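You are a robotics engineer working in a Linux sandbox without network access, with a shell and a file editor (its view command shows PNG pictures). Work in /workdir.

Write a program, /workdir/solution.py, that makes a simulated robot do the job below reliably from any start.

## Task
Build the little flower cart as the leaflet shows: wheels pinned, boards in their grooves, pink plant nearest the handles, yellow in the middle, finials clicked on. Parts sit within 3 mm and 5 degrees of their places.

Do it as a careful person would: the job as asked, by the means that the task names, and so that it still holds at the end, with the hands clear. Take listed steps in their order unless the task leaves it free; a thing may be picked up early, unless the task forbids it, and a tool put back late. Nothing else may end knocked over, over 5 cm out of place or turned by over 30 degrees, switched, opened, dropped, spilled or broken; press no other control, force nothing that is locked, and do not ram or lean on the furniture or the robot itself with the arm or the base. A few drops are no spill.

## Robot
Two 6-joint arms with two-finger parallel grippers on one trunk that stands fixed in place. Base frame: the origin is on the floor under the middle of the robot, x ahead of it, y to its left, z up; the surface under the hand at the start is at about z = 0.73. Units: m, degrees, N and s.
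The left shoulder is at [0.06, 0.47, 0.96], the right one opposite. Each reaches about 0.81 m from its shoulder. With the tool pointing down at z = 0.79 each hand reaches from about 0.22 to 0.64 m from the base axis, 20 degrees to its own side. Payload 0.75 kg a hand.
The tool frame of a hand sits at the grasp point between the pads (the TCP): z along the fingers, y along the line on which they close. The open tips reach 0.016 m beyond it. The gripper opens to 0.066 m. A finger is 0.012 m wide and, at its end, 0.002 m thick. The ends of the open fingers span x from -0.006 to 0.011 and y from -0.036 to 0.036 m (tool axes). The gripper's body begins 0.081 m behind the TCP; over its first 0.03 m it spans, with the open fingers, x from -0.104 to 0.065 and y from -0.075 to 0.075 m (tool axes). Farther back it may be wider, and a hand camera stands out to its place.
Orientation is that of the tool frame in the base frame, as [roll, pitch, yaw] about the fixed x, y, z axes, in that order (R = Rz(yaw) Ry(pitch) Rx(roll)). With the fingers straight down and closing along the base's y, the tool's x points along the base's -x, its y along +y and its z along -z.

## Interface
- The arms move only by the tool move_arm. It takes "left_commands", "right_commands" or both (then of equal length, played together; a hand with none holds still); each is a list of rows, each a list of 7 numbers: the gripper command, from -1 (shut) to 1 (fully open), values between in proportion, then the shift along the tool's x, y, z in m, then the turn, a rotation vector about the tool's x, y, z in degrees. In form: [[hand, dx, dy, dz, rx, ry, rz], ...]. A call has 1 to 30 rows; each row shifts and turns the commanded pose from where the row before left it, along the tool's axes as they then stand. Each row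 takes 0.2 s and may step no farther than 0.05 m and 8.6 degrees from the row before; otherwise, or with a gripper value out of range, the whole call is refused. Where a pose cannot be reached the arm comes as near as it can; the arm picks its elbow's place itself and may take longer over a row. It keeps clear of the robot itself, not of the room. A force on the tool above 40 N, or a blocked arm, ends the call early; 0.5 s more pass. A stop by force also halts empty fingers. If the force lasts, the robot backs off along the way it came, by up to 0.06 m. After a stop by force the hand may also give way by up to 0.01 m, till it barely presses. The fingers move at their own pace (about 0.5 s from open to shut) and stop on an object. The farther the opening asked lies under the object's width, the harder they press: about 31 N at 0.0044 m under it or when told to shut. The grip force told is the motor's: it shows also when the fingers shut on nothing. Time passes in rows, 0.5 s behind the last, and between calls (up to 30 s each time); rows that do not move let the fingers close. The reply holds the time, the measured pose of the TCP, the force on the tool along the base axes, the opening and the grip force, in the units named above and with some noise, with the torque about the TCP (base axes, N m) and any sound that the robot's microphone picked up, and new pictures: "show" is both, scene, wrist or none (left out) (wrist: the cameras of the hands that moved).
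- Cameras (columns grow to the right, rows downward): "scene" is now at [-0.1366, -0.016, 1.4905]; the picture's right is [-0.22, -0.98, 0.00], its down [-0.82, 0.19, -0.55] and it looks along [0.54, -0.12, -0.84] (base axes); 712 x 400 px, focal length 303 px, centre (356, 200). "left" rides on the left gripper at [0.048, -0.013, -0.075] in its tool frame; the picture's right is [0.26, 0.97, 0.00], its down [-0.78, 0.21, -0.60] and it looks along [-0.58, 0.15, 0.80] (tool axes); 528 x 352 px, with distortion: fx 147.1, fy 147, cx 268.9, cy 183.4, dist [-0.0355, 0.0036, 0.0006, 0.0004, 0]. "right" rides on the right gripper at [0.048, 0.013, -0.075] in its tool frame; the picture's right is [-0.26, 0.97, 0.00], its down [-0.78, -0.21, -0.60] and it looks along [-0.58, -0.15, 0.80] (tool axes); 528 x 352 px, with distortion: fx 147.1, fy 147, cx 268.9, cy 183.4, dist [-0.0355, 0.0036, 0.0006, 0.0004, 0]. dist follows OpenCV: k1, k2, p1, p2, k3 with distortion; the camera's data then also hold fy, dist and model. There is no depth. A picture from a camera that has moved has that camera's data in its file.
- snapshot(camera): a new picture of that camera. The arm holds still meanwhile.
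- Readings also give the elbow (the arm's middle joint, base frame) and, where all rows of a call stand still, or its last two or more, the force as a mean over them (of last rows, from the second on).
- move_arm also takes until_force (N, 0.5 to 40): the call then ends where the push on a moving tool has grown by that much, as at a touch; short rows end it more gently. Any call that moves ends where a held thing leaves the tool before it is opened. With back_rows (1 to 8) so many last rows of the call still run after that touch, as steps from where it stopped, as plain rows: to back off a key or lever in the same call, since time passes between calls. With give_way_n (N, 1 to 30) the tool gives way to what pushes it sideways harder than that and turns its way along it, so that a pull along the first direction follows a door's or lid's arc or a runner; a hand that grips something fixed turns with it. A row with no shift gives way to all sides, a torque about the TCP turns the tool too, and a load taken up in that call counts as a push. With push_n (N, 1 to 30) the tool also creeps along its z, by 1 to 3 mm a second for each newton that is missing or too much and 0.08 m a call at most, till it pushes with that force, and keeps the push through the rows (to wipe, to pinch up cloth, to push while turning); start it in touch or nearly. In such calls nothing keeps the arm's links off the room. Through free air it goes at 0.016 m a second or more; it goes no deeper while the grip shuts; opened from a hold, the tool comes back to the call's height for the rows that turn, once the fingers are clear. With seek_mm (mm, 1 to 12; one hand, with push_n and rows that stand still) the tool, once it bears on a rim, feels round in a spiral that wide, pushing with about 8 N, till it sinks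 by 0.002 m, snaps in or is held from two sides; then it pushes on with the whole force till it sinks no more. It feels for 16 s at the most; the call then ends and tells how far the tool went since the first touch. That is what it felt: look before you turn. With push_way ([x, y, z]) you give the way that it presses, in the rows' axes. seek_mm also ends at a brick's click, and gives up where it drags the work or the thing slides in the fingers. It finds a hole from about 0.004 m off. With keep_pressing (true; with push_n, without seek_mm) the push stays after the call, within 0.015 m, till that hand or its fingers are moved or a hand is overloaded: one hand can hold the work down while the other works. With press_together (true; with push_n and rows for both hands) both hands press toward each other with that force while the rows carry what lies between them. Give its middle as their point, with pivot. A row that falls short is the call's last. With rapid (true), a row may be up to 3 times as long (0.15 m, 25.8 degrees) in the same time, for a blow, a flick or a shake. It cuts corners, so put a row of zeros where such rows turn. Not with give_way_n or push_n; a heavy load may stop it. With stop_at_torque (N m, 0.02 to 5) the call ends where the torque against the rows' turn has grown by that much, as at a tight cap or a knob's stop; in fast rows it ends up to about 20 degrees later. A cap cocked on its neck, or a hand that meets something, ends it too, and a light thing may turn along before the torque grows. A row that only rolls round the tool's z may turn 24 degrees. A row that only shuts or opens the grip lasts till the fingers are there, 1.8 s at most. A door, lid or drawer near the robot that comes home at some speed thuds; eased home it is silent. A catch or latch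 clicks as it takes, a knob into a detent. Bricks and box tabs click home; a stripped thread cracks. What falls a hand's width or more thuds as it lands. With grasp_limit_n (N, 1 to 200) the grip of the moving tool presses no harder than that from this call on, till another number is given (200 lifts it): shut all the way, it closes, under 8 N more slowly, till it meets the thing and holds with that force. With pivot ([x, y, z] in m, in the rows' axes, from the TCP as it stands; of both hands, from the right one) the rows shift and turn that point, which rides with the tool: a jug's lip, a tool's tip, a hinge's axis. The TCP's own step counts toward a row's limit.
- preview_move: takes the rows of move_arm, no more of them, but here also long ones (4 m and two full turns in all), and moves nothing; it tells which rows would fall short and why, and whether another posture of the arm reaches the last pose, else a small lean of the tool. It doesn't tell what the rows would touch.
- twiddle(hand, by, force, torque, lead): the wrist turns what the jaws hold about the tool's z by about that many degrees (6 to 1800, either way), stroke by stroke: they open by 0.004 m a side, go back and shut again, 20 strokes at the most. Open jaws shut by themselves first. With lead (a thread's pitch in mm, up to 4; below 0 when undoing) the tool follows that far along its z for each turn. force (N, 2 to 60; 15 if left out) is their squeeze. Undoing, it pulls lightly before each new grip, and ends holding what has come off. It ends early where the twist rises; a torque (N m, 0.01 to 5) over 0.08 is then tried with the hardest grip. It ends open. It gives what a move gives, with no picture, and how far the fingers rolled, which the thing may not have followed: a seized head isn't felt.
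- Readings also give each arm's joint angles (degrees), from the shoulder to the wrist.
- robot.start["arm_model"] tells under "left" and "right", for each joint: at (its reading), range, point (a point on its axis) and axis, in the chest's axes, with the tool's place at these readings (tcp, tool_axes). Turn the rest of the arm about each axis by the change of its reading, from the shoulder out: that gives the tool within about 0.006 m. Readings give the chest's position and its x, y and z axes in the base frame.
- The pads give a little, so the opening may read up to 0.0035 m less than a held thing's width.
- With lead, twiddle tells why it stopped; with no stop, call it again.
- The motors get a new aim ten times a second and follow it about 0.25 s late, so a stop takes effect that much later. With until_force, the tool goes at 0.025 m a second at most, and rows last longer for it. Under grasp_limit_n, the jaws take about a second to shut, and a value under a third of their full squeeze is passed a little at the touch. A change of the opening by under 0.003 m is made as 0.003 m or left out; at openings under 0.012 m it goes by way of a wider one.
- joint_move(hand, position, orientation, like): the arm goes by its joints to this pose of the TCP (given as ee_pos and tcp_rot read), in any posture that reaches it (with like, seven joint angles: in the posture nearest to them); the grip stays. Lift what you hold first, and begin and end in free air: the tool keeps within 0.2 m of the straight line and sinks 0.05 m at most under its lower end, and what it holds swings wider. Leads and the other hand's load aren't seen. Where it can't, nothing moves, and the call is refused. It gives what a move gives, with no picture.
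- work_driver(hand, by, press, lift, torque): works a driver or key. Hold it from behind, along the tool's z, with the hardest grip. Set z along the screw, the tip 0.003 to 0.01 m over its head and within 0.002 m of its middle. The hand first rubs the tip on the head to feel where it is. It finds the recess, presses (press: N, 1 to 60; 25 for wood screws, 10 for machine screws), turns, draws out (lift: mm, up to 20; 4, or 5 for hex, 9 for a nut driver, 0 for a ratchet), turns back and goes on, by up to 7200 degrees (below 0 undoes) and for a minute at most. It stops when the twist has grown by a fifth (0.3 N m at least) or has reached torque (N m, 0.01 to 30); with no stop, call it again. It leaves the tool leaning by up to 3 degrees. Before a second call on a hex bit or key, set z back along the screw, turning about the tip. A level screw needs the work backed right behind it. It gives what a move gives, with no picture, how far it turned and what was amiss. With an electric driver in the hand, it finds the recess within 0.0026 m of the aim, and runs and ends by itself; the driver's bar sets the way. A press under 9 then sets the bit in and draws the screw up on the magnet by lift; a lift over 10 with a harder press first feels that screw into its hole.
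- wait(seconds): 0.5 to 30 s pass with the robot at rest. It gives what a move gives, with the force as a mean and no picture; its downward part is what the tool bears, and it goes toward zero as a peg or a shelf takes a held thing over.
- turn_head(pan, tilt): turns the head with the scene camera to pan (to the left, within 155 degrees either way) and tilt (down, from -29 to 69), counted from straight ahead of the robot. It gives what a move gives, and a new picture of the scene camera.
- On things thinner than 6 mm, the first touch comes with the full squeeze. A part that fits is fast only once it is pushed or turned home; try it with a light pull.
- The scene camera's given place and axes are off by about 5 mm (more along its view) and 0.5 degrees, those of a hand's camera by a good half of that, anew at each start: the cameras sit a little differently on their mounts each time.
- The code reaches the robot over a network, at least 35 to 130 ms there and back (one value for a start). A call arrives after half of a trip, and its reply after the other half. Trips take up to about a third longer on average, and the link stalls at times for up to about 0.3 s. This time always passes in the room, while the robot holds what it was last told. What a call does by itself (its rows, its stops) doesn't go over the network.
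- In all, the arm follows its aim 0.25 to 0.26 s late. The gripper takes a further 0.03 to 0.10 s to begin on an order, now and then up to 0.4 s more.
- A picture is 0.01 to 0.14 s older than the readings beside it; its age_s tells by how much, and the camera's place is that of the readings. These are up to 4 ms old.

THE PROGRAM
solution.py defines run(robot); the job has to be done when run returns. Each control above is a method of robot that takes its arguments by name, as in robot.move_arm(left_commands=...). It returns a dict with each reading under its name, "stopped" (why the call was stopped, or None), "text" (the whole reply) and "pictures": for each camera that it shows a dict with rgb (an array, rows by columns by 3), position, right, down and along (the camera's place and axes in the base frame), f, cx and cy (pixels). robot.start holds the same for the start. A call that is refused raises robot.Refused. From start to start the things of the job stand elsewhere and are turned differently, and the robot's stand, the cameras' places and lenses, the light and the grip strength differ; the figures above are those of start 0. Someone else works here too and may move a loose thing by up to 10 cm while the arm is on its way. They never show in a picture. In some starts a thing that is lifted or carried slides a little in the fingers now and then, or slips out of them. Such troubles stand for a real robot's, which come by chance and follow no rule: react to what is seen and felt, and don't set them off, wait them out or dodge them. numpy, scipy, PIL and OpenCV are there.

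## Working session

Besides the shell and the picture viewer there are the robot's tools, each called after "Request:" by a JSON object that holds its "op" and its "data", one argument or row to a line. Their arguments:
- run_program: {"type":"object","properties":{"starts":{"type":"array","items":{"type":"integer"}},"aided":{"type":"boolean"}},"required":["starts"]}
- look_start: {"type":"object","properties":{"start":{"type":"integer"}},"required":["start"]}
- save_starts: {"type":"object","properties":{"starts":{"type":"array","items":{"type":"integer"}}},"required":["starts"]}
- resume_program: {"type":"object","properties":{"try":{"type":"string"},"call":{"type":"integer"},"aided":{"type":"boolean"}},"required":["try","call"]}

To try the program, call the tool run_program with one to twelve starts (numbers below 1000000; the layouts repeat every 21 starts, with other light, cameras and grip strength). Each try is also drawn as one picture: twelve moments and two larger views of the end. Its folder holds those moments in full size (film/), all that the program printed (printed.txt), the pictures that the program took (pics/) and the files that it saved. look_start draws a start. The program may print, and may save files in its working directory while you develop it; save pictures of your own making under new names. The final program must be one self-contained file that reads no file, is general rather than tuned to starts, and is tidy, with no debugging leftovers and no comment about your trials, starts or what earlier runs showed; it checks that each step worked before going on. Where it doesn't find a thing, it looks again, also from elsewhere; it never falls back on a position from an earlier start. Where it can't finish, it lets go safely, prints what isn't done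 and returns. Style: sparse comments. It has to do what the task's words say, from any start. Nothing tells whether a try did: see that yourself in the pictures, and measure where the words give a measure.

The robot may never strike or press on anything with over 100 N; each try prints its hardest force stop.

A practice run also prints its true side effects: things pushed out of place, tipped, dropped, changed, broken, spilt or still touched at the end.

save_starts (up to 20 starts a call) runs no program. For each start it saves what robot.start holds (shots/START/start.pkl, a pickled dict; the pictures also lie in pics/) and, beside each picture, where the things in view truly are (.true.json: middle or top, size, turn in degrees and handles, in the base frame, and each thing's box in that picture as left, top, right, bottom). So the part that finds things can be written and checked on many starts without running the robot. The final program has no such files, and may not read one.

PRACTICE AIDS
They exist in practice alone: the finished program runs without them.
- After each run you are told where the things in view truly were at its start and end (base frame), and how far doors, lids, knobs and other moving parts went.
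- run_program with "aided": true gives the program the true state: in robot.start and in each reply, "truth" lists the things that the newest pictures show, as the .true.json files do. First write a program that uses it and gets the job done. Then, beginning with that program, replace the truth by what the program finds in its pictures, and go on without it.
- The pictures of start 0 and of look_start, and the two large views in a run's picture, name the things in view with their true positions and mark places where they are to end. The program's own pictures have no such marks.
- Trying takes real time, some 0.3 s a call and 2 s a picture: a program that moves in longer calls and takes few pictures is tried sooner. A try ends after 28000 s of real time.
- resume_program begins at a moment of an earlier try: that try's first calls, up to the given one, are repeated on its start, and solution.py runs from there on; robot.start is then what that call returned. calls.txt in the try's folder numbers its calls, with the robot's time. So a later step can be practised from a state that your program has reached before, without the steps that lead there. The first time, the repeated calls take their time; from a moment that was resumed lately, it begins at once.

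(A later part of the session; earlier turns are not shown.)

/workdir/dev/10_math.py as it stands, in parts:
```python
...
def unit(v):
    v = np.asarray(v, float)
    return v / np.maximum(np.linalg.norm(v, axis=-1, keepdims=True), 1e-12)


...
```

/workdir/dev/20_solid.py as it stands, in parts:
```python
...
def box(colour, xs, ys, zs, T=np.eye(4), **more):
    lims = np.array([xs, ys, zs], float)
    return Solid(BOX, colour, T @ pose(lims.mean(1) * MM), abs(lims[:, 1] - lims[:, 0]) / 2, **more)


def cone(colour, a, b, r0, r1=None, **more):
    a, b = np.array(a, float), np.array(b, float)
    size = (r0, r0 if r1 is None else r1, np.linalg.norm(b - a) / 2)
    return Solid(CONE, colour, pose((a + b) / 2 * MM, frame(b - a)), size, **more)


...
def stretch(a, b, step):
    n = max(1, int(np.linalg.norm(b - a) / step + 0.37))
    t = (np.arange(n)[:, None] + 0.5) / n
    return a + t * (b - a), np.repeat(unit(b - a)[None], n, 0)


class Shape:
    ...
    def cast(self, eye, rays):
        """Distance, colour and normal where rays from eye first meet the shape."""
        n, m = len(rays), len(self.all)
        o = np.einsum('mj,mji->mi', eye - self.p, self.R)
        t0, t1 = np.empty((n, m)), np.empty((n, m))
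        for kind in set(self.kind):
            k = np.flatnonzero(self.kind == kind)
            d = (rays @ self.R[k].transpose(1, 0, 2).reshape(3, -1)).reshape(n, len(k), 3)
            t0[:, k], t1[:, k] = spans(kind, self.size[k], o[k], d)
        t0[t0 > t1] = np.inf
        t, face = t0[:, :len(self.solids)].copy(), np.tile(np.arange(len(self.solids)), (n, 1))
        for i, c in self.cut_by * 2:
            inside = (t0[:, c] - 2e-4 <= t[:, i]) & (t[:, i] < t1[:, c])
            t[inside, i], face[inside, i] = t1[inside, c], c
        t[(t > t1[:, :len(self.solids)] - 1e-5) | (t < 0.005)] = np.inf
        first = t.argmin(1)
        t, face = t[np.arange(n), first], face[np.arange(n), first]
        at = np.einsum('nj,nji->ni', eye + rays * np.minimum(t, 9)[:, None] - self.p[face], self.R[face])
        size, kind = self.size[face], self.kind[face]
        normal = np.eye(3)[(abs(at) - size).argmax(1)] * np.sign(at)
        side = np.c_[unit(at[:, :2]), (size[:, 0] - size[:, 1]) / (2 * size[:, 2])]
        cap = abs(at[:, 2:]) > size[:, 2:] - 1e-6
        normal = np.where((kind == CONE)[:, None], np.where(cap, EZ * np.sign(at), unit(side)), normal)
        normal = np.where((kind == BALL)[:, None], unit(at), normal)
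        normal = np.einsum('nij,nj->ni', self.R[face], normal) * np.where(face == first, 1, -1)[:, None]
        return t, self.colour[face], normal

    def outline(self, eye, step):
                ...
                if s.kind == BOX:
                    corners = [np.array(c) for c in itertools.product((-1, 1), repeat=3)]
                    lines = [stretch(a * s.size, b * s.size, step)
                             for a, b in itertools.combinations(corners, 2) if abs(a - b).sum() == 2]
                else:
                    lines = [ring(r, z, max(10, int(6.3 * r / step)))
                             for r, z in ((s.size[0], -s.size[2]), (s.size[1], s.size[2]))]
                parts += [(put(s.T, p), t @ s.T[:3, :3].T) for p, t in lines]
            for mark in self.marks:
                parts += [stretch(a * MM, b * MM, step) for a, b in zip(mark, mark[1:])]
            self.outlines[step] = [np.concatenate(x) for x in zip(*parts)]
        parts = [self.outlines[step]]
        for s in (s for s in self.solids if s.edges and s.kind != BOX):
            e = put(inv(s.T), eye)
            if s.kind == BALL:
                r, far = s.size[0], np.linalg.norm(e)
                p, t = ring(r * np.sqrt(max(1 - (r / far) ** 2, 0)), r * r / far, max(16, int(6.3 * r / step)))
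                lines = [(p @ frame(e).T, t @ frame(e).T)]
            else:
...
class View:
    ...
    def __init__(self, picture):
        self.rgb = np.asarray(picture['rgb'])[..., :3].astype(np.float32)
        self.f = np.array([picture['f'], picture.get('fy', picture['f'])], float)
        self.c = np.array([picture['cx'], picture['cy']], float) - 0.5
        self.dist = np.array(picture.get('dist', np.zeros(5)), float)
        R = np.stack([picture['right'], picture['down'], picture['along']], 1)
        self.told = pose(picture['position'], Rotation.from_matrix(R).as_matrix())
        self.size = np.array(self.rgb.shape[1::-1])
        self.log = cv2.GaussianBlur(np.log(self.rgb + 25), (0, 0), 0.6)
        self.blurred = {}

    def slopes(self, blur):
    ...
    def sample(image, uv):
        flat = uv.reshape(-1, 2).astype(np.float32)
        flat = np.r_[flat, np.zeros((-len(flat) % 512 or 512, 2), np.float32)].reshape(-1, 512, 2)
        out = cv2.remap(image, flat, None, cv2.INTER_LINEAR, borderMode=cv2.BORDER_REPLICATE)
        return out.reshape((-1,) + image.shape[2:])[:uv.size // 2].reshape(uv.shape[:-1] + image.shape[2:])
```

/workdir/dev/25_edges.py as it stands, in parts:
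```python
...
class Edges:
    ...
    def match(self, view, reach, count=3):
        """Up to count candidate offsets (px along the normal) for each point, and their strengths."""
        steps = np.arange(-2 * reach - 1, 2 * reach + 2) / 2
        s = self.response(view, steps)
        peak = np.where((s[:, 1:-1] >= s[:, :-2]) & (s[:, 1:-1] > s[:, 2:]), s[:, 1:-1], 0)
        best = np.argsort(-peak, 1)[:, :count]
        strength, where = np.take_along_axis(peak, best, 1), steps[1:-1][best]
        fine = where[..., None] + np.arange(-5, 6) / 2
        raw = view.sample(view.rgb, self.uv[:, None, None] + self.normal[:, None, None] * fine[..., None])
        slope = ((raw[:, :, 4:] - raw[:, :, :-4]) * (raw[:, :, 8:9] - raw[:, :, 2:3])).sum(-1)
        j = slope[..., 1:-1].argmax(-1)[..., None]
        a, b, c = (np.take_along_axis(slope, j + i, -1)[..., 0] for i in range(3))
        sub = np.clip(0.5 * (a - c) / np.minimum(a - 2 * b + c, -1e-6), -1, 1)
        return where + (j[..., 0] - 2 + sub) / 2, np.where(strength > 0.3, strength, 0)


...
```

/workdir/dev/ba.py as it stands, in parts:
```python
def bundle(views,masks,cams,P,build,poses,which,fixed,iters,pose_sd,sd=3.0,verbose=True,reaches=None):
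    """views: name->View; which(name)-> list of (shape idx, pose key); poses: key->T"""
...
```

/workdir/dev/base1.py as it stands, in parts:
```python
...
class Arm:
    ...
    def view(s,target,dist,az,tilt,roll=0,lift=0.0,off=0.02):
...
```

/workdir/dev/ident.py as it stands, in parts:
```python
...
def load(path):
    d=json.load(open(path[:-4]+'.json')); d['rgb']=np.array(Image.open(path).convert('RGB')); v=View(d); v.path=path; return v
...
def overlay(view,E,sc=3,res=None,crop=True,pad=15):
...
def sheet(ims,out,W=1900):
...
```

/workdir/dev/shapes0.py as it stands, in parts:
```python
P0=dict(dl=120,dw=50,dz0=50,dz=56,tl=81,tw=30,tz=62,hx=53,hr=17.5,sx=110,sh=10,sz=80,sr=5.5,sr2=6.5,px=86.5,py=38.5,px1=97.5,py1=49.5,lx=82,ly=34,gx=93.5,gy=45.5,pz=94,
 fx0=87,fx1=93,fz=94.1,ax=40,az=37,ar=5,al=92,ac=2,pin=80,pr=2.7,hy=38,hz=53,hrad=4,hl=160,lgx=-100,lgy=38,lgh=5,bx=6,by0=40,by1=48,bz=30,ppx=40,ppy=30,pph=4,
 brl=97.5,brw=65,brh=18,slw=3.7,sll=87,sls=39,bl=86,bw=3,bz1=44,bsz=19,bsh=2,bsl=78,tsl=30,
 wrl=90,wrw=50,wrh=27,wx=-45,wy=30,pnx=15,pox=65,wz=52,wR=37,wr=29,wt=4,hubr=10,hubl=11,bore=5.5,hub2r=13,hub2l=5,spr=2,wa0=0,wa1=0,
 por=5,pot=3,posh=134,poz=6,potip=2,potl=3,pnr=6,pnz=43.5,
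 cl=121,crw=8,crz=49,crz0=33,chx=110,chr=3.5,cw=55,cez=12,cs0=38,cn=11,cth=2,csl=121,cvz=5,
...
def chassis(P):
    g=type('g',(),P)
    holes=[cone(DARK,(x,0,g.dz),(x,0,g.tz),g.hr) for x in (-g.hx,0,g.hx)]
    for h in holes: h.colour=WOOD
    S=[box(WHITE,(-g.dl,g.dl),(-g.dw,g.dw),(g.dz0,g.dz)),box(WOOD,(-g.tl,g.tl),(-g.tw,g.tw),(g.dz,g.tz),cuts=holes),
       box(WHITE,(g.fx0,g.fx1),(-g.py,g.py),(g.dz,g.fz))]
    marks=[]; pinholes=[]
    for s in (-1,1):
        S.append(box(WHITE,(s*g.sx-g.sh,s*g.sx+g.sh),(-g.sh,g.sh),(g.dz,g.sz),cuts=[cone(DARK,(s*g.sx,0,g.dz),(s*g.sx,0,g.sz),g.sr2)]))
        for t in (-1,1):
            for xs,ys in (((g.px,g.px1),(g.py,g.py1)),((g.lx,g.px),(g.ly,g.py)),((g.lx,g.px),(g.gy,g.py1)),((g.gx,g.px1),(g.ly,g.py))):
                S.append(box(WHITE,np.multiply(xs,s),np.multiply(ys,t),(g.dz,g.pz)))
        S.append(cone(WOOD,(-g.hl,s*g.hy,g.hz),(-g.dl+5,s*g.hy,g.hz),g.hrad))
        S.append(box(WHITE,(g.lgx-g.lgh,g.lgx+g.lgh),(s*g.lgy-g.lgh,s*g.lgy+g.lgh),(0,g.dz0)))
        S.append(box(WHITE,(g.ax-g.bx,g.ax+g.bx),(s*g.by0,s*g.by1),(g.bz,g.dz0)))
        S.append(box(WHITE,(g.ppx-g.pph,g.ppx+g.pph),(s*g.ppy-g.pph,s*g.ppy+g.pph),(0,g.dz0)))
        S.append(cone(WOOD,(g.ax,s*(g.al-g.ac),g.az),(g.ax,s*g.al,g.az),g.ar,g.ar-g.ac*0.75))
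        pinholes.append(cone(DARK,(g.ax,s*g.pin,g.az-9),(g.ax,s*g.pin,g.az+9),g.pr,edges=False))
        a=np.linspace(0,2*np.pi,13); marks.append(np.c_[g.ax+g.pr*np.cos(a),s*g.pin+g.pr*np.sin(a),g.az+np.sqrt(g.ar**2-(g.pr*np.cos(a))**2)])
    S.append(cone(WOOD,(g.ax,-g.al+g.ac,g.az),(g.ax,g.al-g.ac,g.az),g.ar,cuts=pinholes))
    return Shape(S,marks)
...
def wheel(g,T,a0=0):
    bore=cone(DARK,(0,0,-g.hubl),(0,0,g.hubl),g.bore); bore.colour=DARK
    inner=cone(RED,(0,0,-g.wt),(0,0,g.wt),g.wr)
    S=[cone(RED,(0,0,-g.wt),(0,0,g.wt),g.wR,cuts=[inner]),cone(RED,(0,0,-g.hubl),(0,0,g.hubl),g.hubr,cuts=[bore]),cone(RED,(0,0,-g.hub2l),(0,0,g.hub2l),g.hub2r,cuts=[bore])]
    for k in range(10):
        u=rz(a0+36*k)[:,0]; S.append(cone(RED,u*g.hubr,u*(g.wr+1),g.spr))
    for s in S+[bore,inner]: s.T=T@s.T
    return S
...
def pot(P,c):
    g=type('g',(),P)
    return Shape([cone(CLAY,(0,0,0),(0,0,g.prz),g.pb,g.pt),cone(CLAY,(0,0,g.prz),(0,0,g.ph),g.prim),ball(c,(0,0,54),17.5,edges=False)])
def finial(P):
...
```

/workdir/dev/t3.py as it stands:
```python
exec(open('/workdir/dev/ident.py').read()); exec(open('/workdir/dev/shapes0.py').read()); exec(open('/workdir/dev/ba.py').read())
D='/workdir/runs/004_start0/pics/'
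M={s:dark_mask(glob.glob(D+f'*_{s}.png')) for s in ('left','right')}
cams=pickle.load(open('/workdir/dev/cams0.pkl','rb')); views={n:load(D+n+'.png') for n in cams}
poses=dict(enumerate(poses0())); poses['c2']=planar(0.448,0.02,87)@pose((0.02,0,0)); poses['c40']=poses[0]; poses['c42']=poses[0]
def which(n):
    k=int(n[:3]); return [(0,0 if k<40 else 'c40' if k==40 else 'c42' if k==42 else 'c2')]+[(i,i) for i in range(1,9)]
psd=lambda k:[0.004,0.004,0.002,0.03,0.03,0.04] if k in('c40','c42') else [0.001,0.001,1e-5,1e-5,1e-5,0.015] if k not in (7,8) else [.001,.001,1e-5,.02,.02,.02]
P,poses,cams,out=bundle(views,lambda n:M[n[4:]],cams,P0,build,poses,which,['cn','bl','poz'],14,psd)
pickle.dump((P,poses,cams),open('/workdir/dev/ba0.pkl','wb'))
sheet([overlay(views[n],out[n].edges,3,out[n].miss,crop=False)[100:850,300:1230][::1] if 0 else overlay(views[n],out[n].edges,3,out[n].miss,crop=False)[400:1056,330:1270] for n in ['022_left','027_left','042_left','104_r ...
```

View /workdir/pics/a.png

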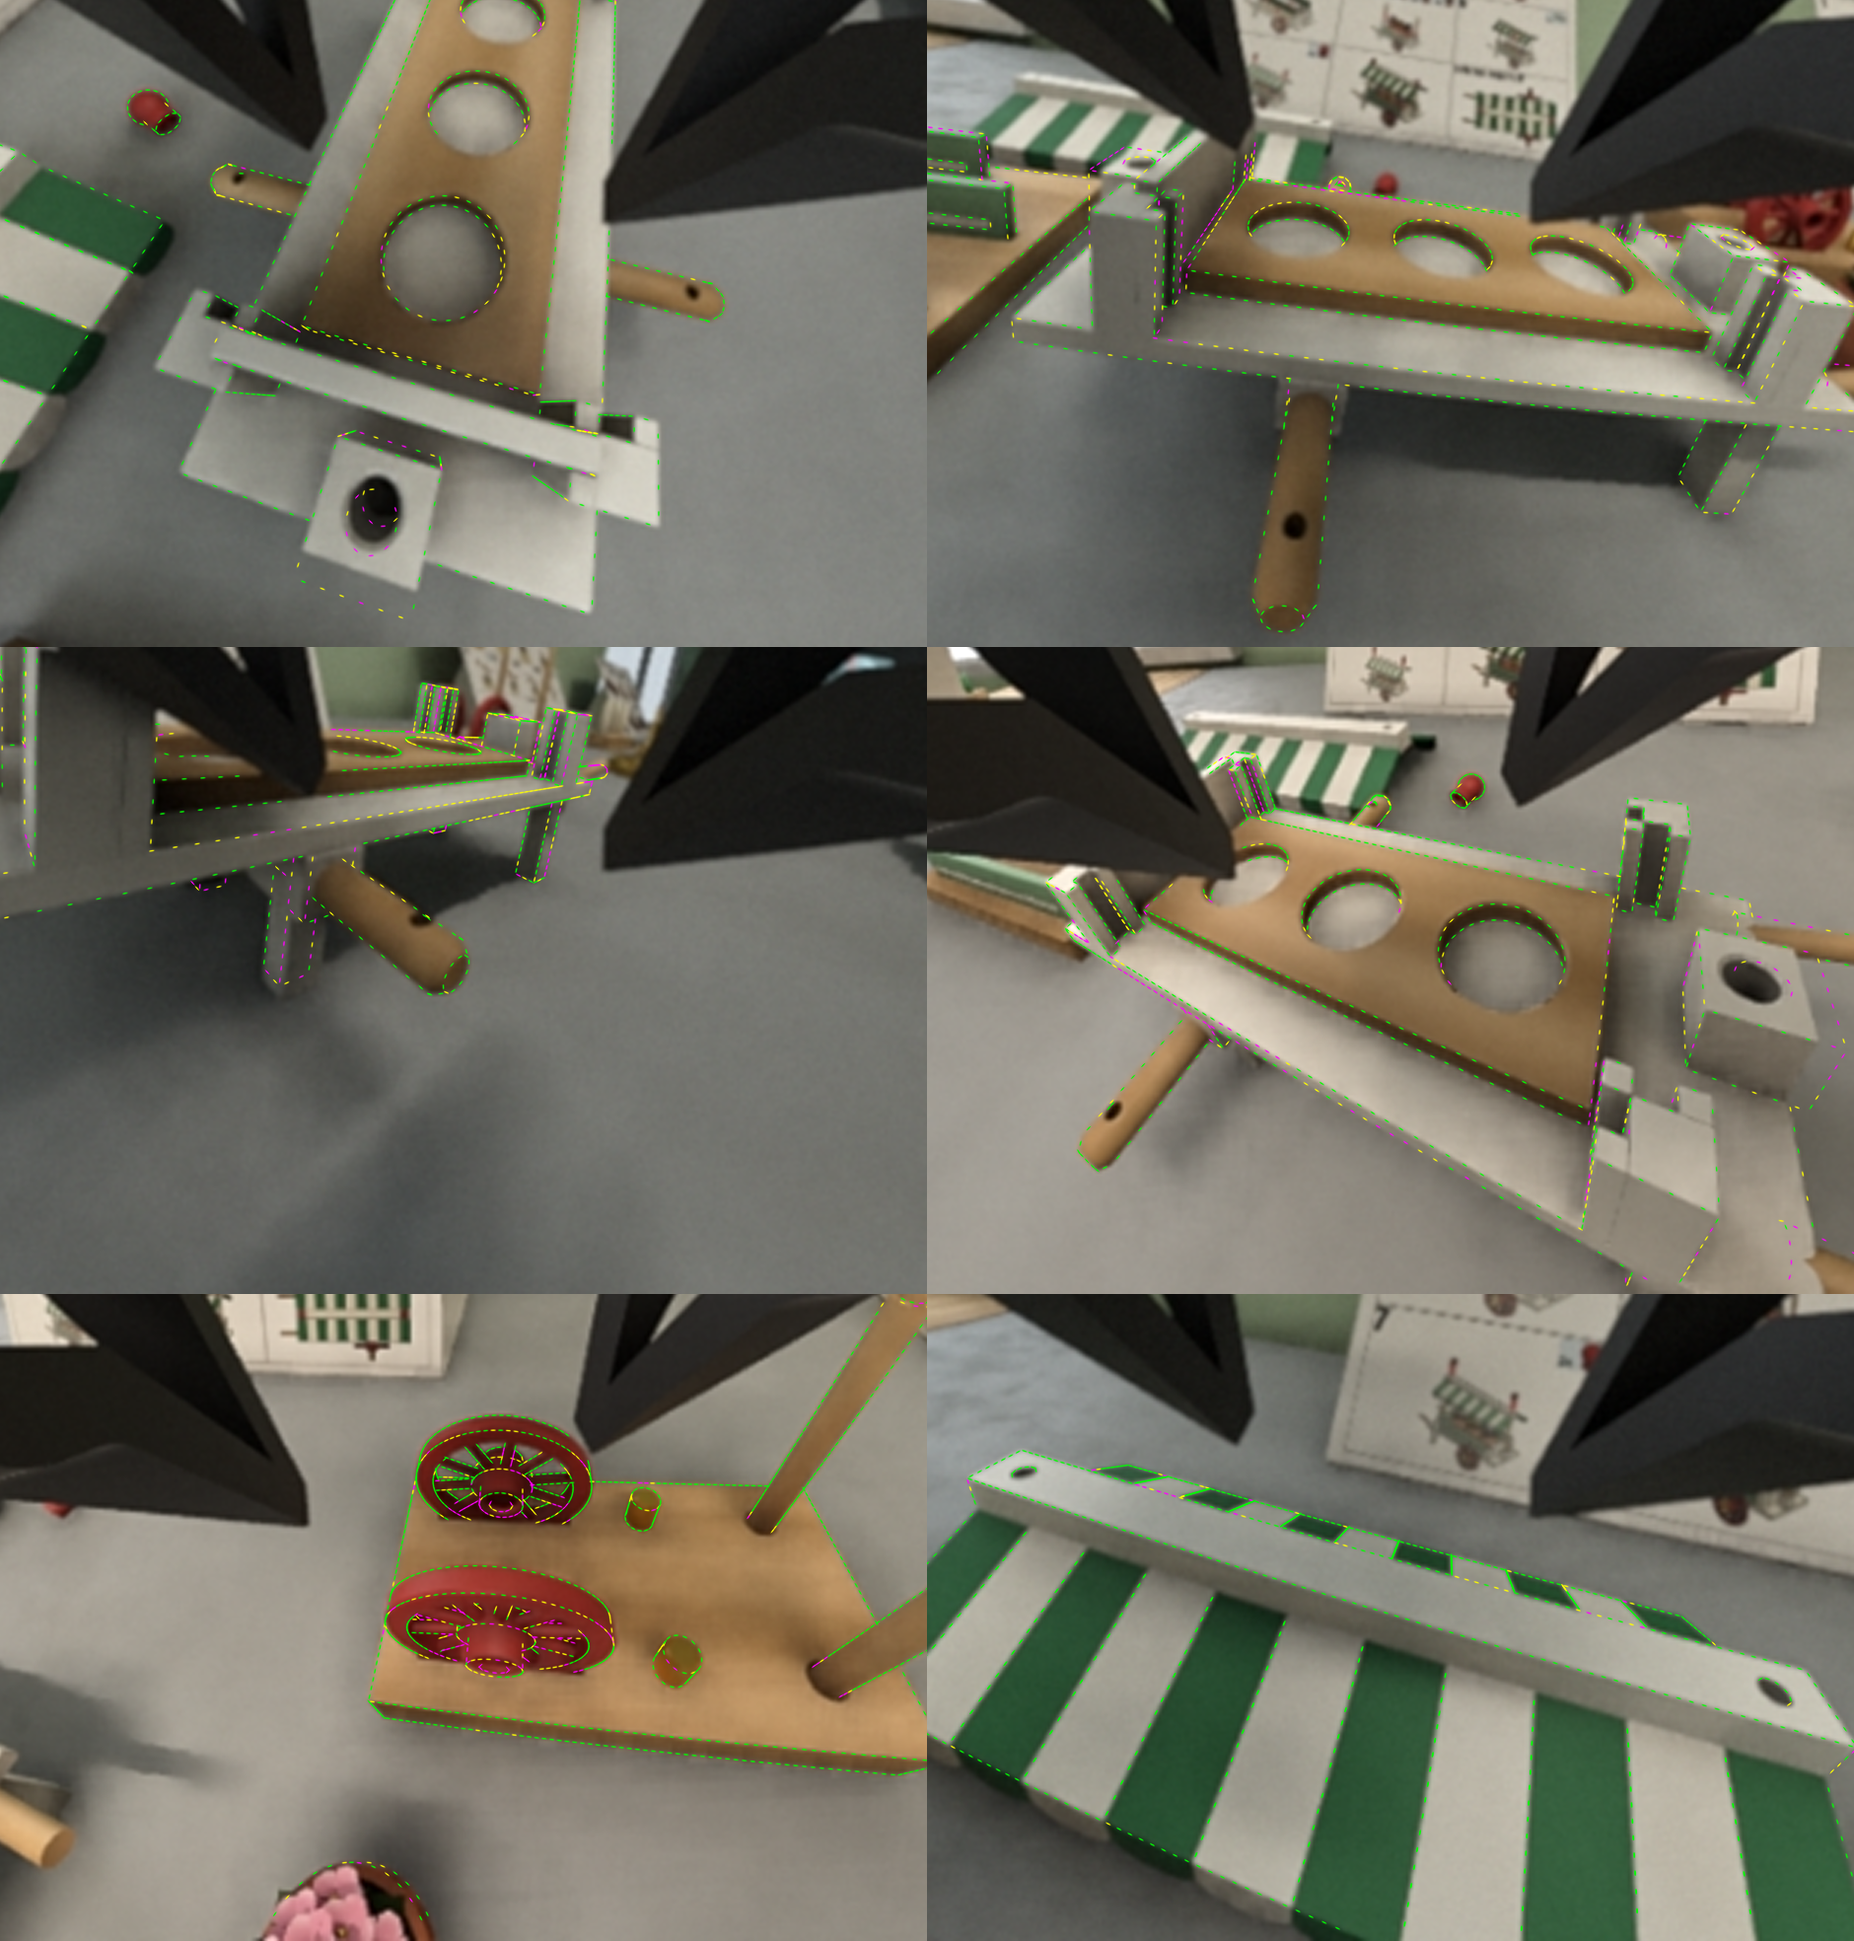

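```bash
cd /workdir; python3 - <<'EOF'
p='/workdir/dev/20_solid.py'; s=open(p).read()
s=s.replace("""            for mark in self.marks:
                parts += [stretch(a * MM, b * MM, step) for a, b in zip(mark, mark[1:])]
""","""            parts += [(loop * MM, unit(np.roll(loop, -1, 0) - np.roll(loop, 1, 0))) for loop in self.marks]
""")
open(p,'w').write(s)
p='/workdir/dev/shapes0.py'; s=open(p).read()
a=s.index("            for xs,ys in"); b=s.index("        S.append(cone(WOOD,(-g.hl")
s=s[:a]+"""            m=lambda xs,ys,c,**k: box(c,np.multiply(xs,s),np.multiply(ys,t),(g.dz,g.pz),**k)
            S.append(m((g.lx,g.px1),(g.ly,g.py1),WHITE,cuts=[m((g.lx,g.px),(g.py,g.gy),DARK),m((g.px,g.gx),(g.ly,g.py),DARK)]))
"""+s[b:]
s=s.replace("a=np.linspace(0,2*np.pi,13)","a=np.arange(12)*np.pi/6")
s=s.replace("cuts=[cone(DARK,(s*g.sx,0,g.dz),(s*g.sx,0,g.sz),g.sr2)]","cuts=[cone(DARK,(s*g.sx,0,g.dz),(s*g.sx,0,g.sz-1.3),g.sr),cone(WHITE,(s*g.sx,0,g.sz-1.3),(s*g.sx,0,g.sz),g.sr,g.sr2,edges=False)]")
open(p,'w').write(s)
s=open('/workdir/dev/t3.py').read()
s=s.replace("P,poses,cams,out=bundle(views,lambda n:M[n[4:]],cams,P0,build,poses,which,['cn','bl','poz'],14,psd)",
"""P,poses,cams=pickle.load(open('/workdir/dev/ba0.pkl','rb'))
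P.update(sx=109,sh=9.5,sz=80,sr=5.5,sr2=6.7,pin=77,pr=2.5,bore=6.4,hubr=9.5,hubl=11,wR=37,ppy=26)
P,poses,cams,out=bundle(views,lambda n:M[n[4:]],cams,P,build,poses,which,['cn','bl','poz','sr2'],8,psd)""").replace("ba0.pkl','wb'","ba1.pkl','wb'")
s=s[:s.index('sheet(')]+"""def z(n,x0,y0,x1,y1,sc=6): return overlay(views[n],out[n].edges,sc,out[n].miss,crop=False)[y0*sc:y1*sc,x0*sc:x1*sc]
sheet([z('022_left',200,205,365,345),z('042_left',185,180,275,260),z('027_left',215,250,260,350),z('108_right',205,175,330,295),z('118_right',175,200,310,320),z('132_right',140,215,305,325)],'/workdir/pics/a.png',1900)
"""
open('/workdir/dev/t3.py','w').write(s)
EOF
time python3 dev/t3.py
```

```text
0 inl 0.813 rms 0.281
1 inl 0.821 rms 0.285
2 inl 0.825 rms 0.284
3 inl 0.826 rms 0.284
4 inl 0.827 rms 0.277
5 inl 0.819 rms 0.269
6 inl 0.818 rms 0.267
7 inl 0.818 rms 0.267
dl=119.01~0.2, dw=49.93, dz0=48.32~0.2, dz=55.66~0.2, tl=81.10~0.2, tw=31.93, tz=63.46~0.2, hx=52.84, hr=18.07, sx=109.37~0.2, sh=9.89, sz=79.77~0.2, sr=5.11, px=86.66~0.2, py=38.65, px1=98.04, py1=49.99, lx=82.14, ly=34.04, gx=93.37~0.2, gy=45.38, pz=89.76~0.2, fx0=87.18, fx1=93.07, fz=93.50~0.2, ax=40.00, az=38.84~0.2, ar=6.02, al=92.08~0.2, ac=2.92~0.2, pin=80.78~0.2, pr=2.16, hy=37.77, hz=56.51~0.3, hrad=3.98, hl=160.54~0.3, lgx=-99.88~0.3, lgy=36.12~0.2, lgh=5.69, bx=7.92~0.5, by0=40.29~1.8, by1=48.92~0.4, bz=28.73~0.8, ppx=39.84~0.5, ppy=24.77~0.4, pph=4.45~0.3, brl=97.71, brw=65.13, brh=17.39, slw=3.70~3.0, sll=87.00~3.0, sls=39.00~3.0, bw=2.80, bz1=43.36, bsz=18.66~0.2, bsh=2.56, bsl=78.97~0.3, tsl=30.34~0.4, wrl=89.88~0.3, wrw=49.94~0.2, wrh=26.45~0.3, wx=-44.90~0.3, wy=29.89, pnx=15.03~0.2, pox=64.95~0.3, wz=51.27~0.3, wR=36.29~0.2, wr=29.03~0.2, wt=3.87, hubr=8.82~0.2, hubl=11.91~0.3, bore=6.76~2.4, hub2r=12.47~0.4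, hub2l=2.51~0.5, spr=2.09, wa0=8.84~0.4, wa1=8.72~0.5, por=4.89, pot=3.16, posh=129.85~0.5, potip=1.67~0.4, potl=3.45~1.3, pnr=5.70, pnz=42.24~0.5, cl=121.37~0.2, crw=9.25, crz=48.78~0.2, crz0=32.37~0.4, chx=109.23~0.2, chr=3.20~0.2, cw=55.26, cez=14.55~0.2, cs0=41.00~0.2, cth=3.26~0.5, csl=121.36, cvz=5.00~3.0, pb=16.09~0.3, pt=21.20~0.4, prim=22.90, prz=32.10~0.5, ph=43.27~0.4, fr=9.02, fsr=6.58, fc=2.80~0.2
real	0m38.298s
user	1m0.093s
sys	0m0.630s
```

View /workdir/pics/a.png

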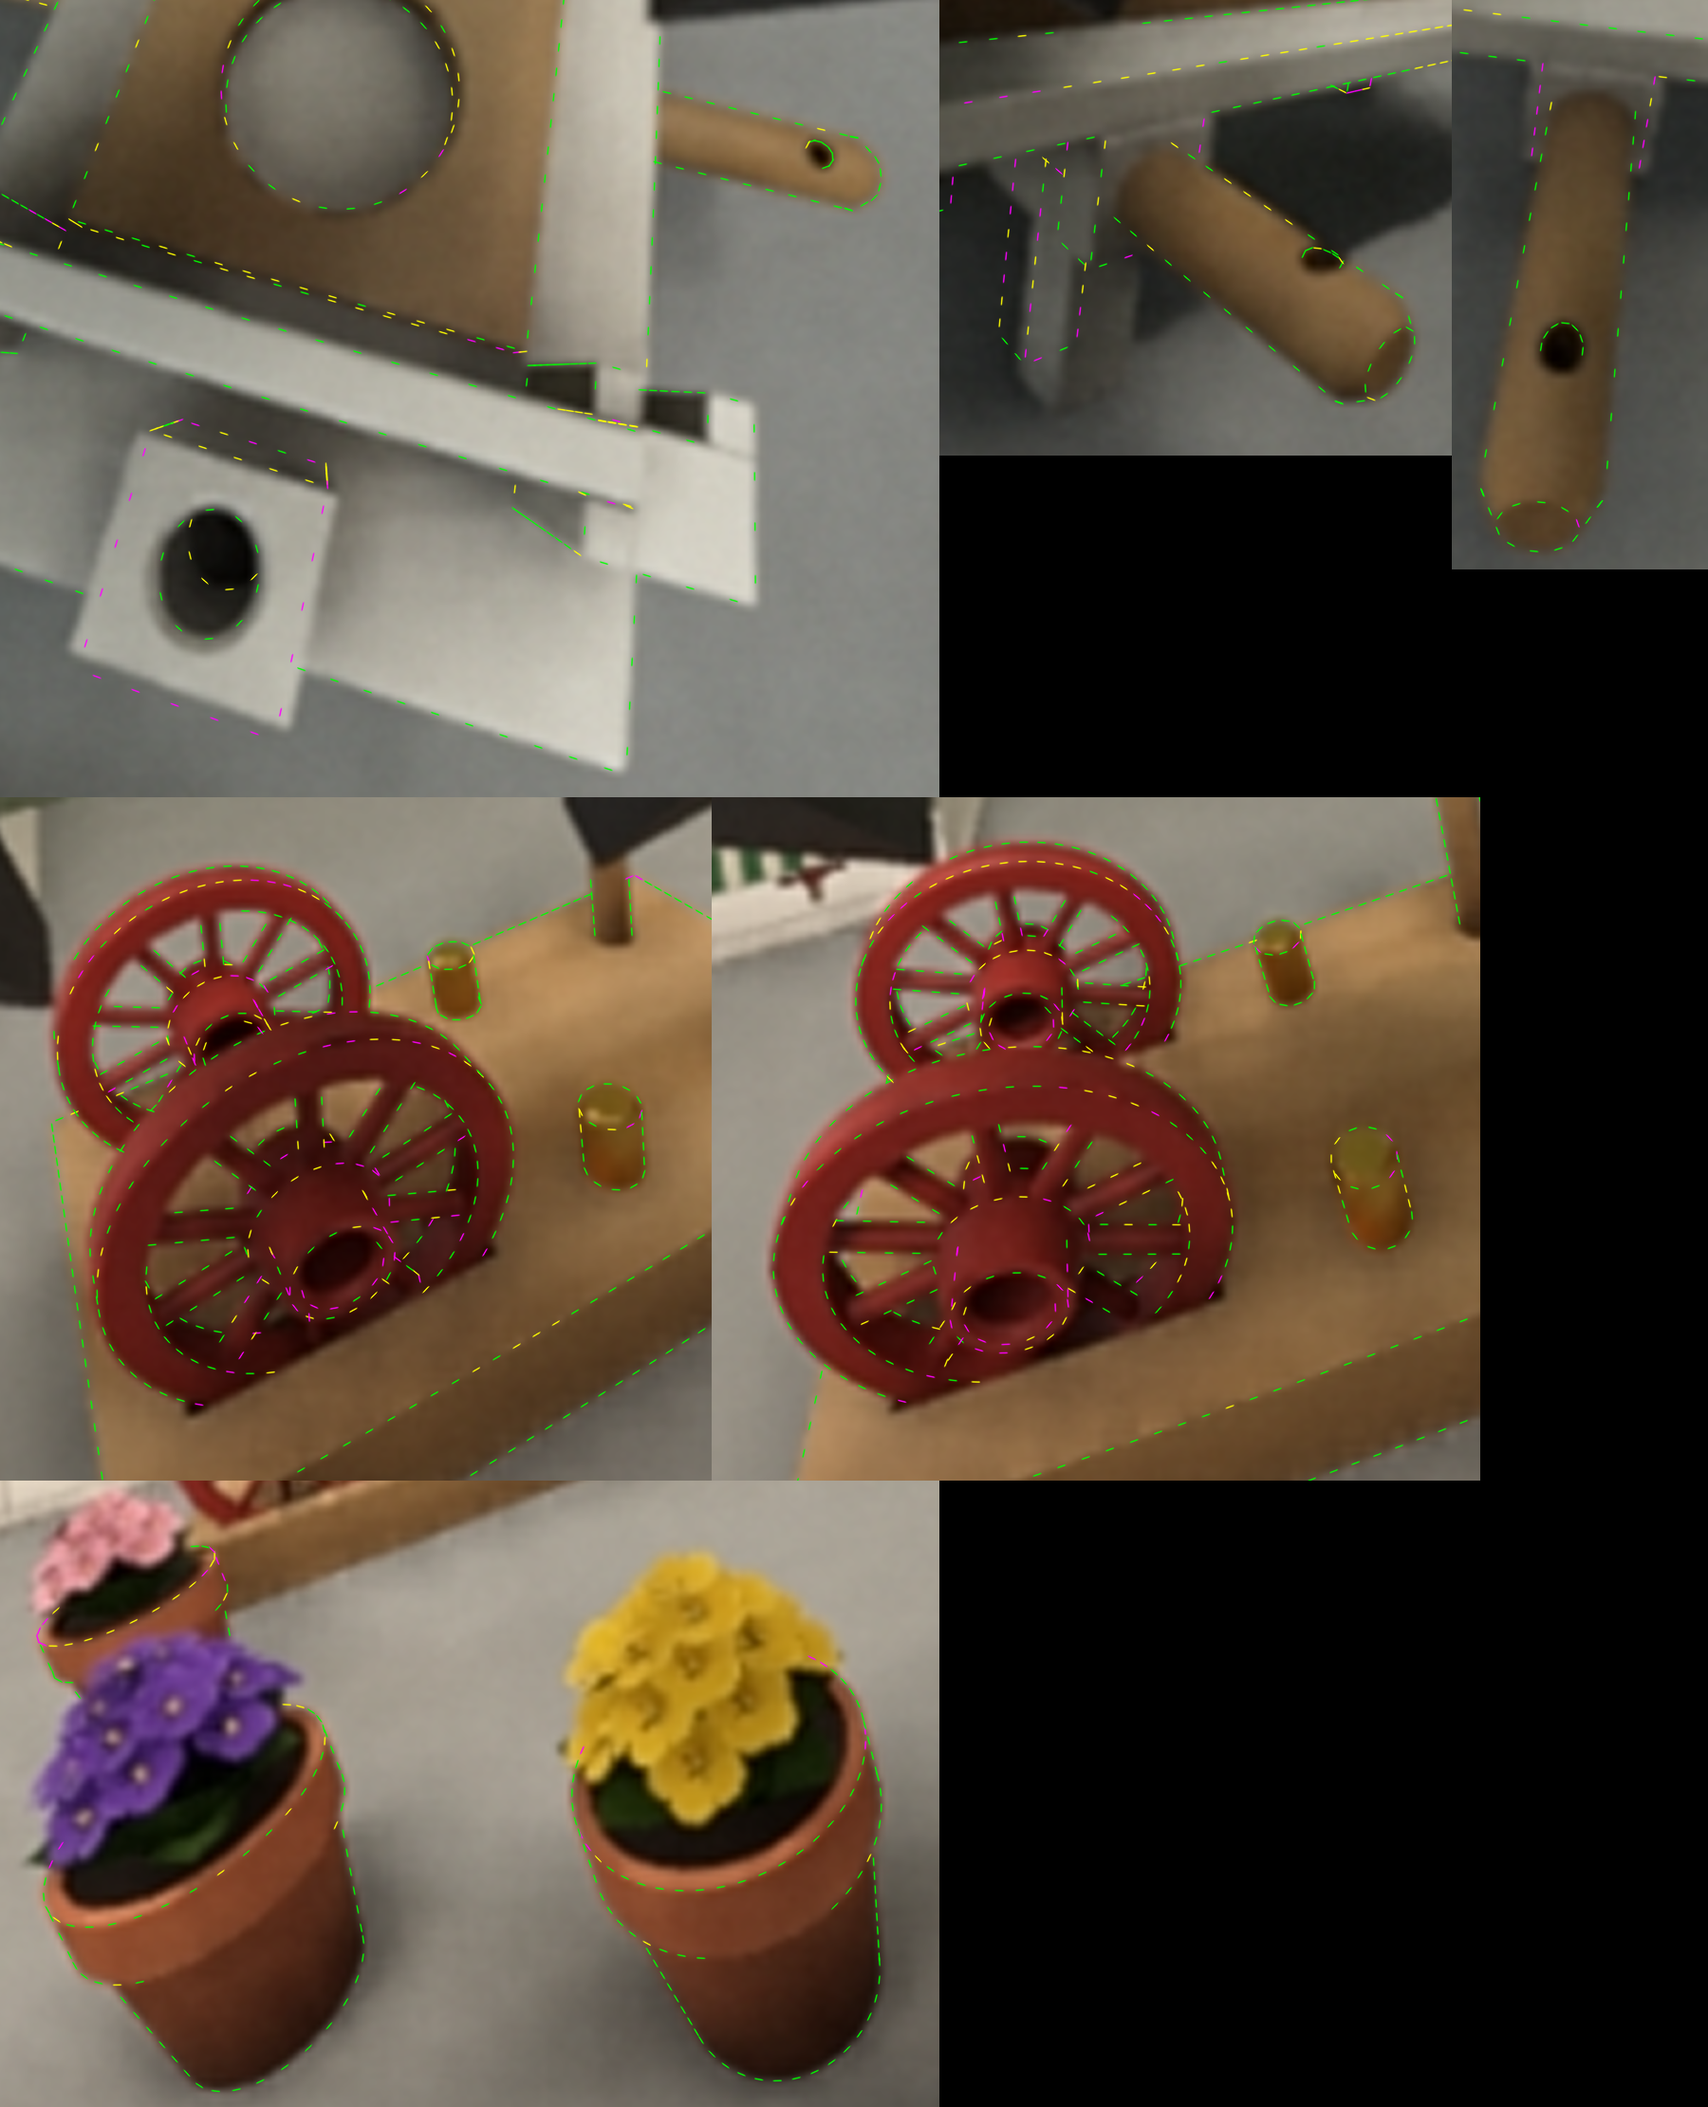

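```bash
cd /workdir; python3 - <<'EOF'
p='/workdir/dev/20_solid.py'; s=open(p).read()
s=s.replace("t0[:, c] - 2e-4","t0[:, c] - 1e-6")
s=s.replace("        self.blurred = {}\n","        self.linear = (self.rgb / 255) ** 2.2\n        self.blurred = {}\n")
open(p,'w').write(s)
p='/workdir/dev/25_edges.py'; s=open(p).read()
s=s.replace("raw = view.sample(view.rgb,","raw = view.sample(view.linear,").replace("-1e-6), -1, 1)","-1e-12), -1, 1)")
open(p,'w').write(s)
p='/workdir/dev/shapes0.py'; s=open(p).read()
s=s.replace("(-g.sh,g.sh),(g.dz,g.sz)","(-g.shy,g.shy),(g.dz,g.sz)")
s=s.replace("cone(RED,(0,0,-g.hubl),(0,0,g.hubl),g.hubr,cuts=[bore]),cone(RED,(0,0,-g.hub2l),(0,0,g.hub2l),g.hub2r,cuts=[bore])]","cone(RED,(0,0,0),(0,0,g.hubl),g.hub2r,g.hubr,cuts=[bore]),cone(RED,(0,0,0),(0,0,-g.hubl),g.hub2r,g.hubr,cuts=[bore])]")
s=s.replace("cone(CLAY,(0,0,g.prz),(0,0,g.ph),g.prim),","cone(CLAY,(0,0,g.prz),(0,0,g.ph),g.prim,cuts=[cone(DARK,(0,0,g.ph-3),(0,0,g.ph),g.pin_r)]),")
s=s.replace("""        S.append(box(WHITE,(g.ax-g.bx,g.ax+g.bx),(s*g.by0,s*g.by1),(g.bz,g.dz0)))
        S.append(box(WHITE,(g.ppx-g.pph,g.ppx+g.pph),(s*g.ppy-g.pph,s*g.ppy+g.pph),(0,g.dz0)))
""","""        S.append(box(WHITE,(g.ppx-g.pph,g.ppx+g.pph),(s*g.ppy-g.ppw,s*g.ppy+g.ppw),(0,g.bz)))
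""").replace("    marks=[]; pinholes=[]\n","    marks=[]; pinholes=[]; S.append(box(WHITE,(g.ax-g.bx,g.ax+g.bx),(-g.by1,g.by1),(g.bz,g.dz0)))\n")
s=s.replace("pt=21,","pt=21,pin_r=20.5,")
open(p,'w').write(s)
s=open('/workdir/dev/t3.py').read()
s=s.replace("ba0.pkl','rb'","ba1.pkl','rb'").replace("ba1.pkl','wb'","ba2.pkl','wb'").replace("P.update(sx=109,sh=9.5,sz=80,sr=5.5,sr2=6.7,pin=77,pr=2.5,bore=6.4,hubr=9.5,hubl=11,wR=37,ppy=26)","P.update(sx=109,sh=10,shy=11,sz=80,sr=5.5,sr2=6.7,pin=80.5,pr=2.5,bore=6.6,hubr=10,hub2r=12,hubl=11,wR=37,ppy=30,pph=6,ppw=4,pin_r=20.5,bx=9,by1=48,bz=30)").replace("8,psd)","10,psd)")
s=s[:s.index('sheet(')]+"""sheet([z('022_left',200,270,275,345),z('042_left',185,180,275,260),z('040_left',200,190,260,270),z('030_left',255,250,360,335),z('118_right',175,235,275,320),z('104_right',360,215,425,290),z('094_right',195,230,350,350,4)],'/workdir/pics/a.png',1900)
"""
open('/workdir/dev/t3.py','w').write(s)
EOF
time python3 dev/t3.py | tail -2
```

```text
9 inl 0.822 rms 0.229
dl=118.85, dw=49.80, dz0=48.67~0.2, dz=55.74~0.2, tl=81.02, tw=31.97, tz=64.00~0.2, hx=52.79, hr=18.14, sx=108.98, sh=9.02, sz=80.13~0.2, sr=5.39, px=86.61, py=38.50, px1=97.95, py1=49.87, lx=82.05, ly=34.08, gx=93.39~0.2, gy=45.51, pz=89.94~0.2, fx0=87.27, fx1=92.89, fz=93.75~0.2, ax=39.90, az=39.01~0.2, ar=6.09, al=92.04~0.2, ac=2.87~0.2, pin=80.77, pr=2.47, hy=37.47, hz=57.60~0.3, hrad=3.83, hl=160.11~0.3, lgx=-99.88~0.2, lgy=36.04~0.2, lgh=5.74, bx=8.92~0.2, by0=40.29~3.0, by1=49.65~0.2, bz=30.50~0.5, ppx=40.63~0.3, ppy=30.63~0.4, pph=6.76~0.3, brl=97.43, brw=64.97, brh=17.83, slw=3.70~3.0, sll=87.00~3.0, sls=39.00~3.0, bw=2.68, bz1=43.81, bsz=18.92~0.2, bsh=2.29, bsl=78.77~0.3, tsl=30.15~0.4, wrl=89.82~0.3, wrw=49.77~0.2, wrh=26.83~0.3, wx=-44.79~0.2, wy=29.85, pnx=14.99~0.2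, pox=64.86~0.3, wz=51.64~0.3, wR=36.40~0.2, wr=28.97, wt=3.97, hubr=9.84~0.2, hubl=11.17~0.2, bore=7.82~0.6, hub2r=12.45~0.3, hub2l=2.51~3.0, spr=2.20, wa0=8.90~0.4, wa1=8.69~0.5, por=4.96, pot=3.19, posh=130.13~0.5, potip=1.55~0.4, potl=3.61~1.3, pnr=5.83, pnz=42.72~0.5, cl=121.12~0.2, crw=9.04, crz=49.01~0.2, crz0=33.01~0.4, chx=109.07~0.2, chr=3.56, cw=55.08, cez=15.02, cs0=41.30~0.2, cth=1.90~0.5, csl=121.08, cvz=5.00~3.0, pb=16.41~0.2, pt=21.27~0.3, prim=23.05, prz=32.14~0.5, ph=43.31~0.4, fr=9.35, fsr=7.12, fc=2.90~0.2, shy=11.02, ppw=2.81~0.3, pin_r=20.53
real	0m51.343s
user	1m20.118s
sys	0m0.821s
```

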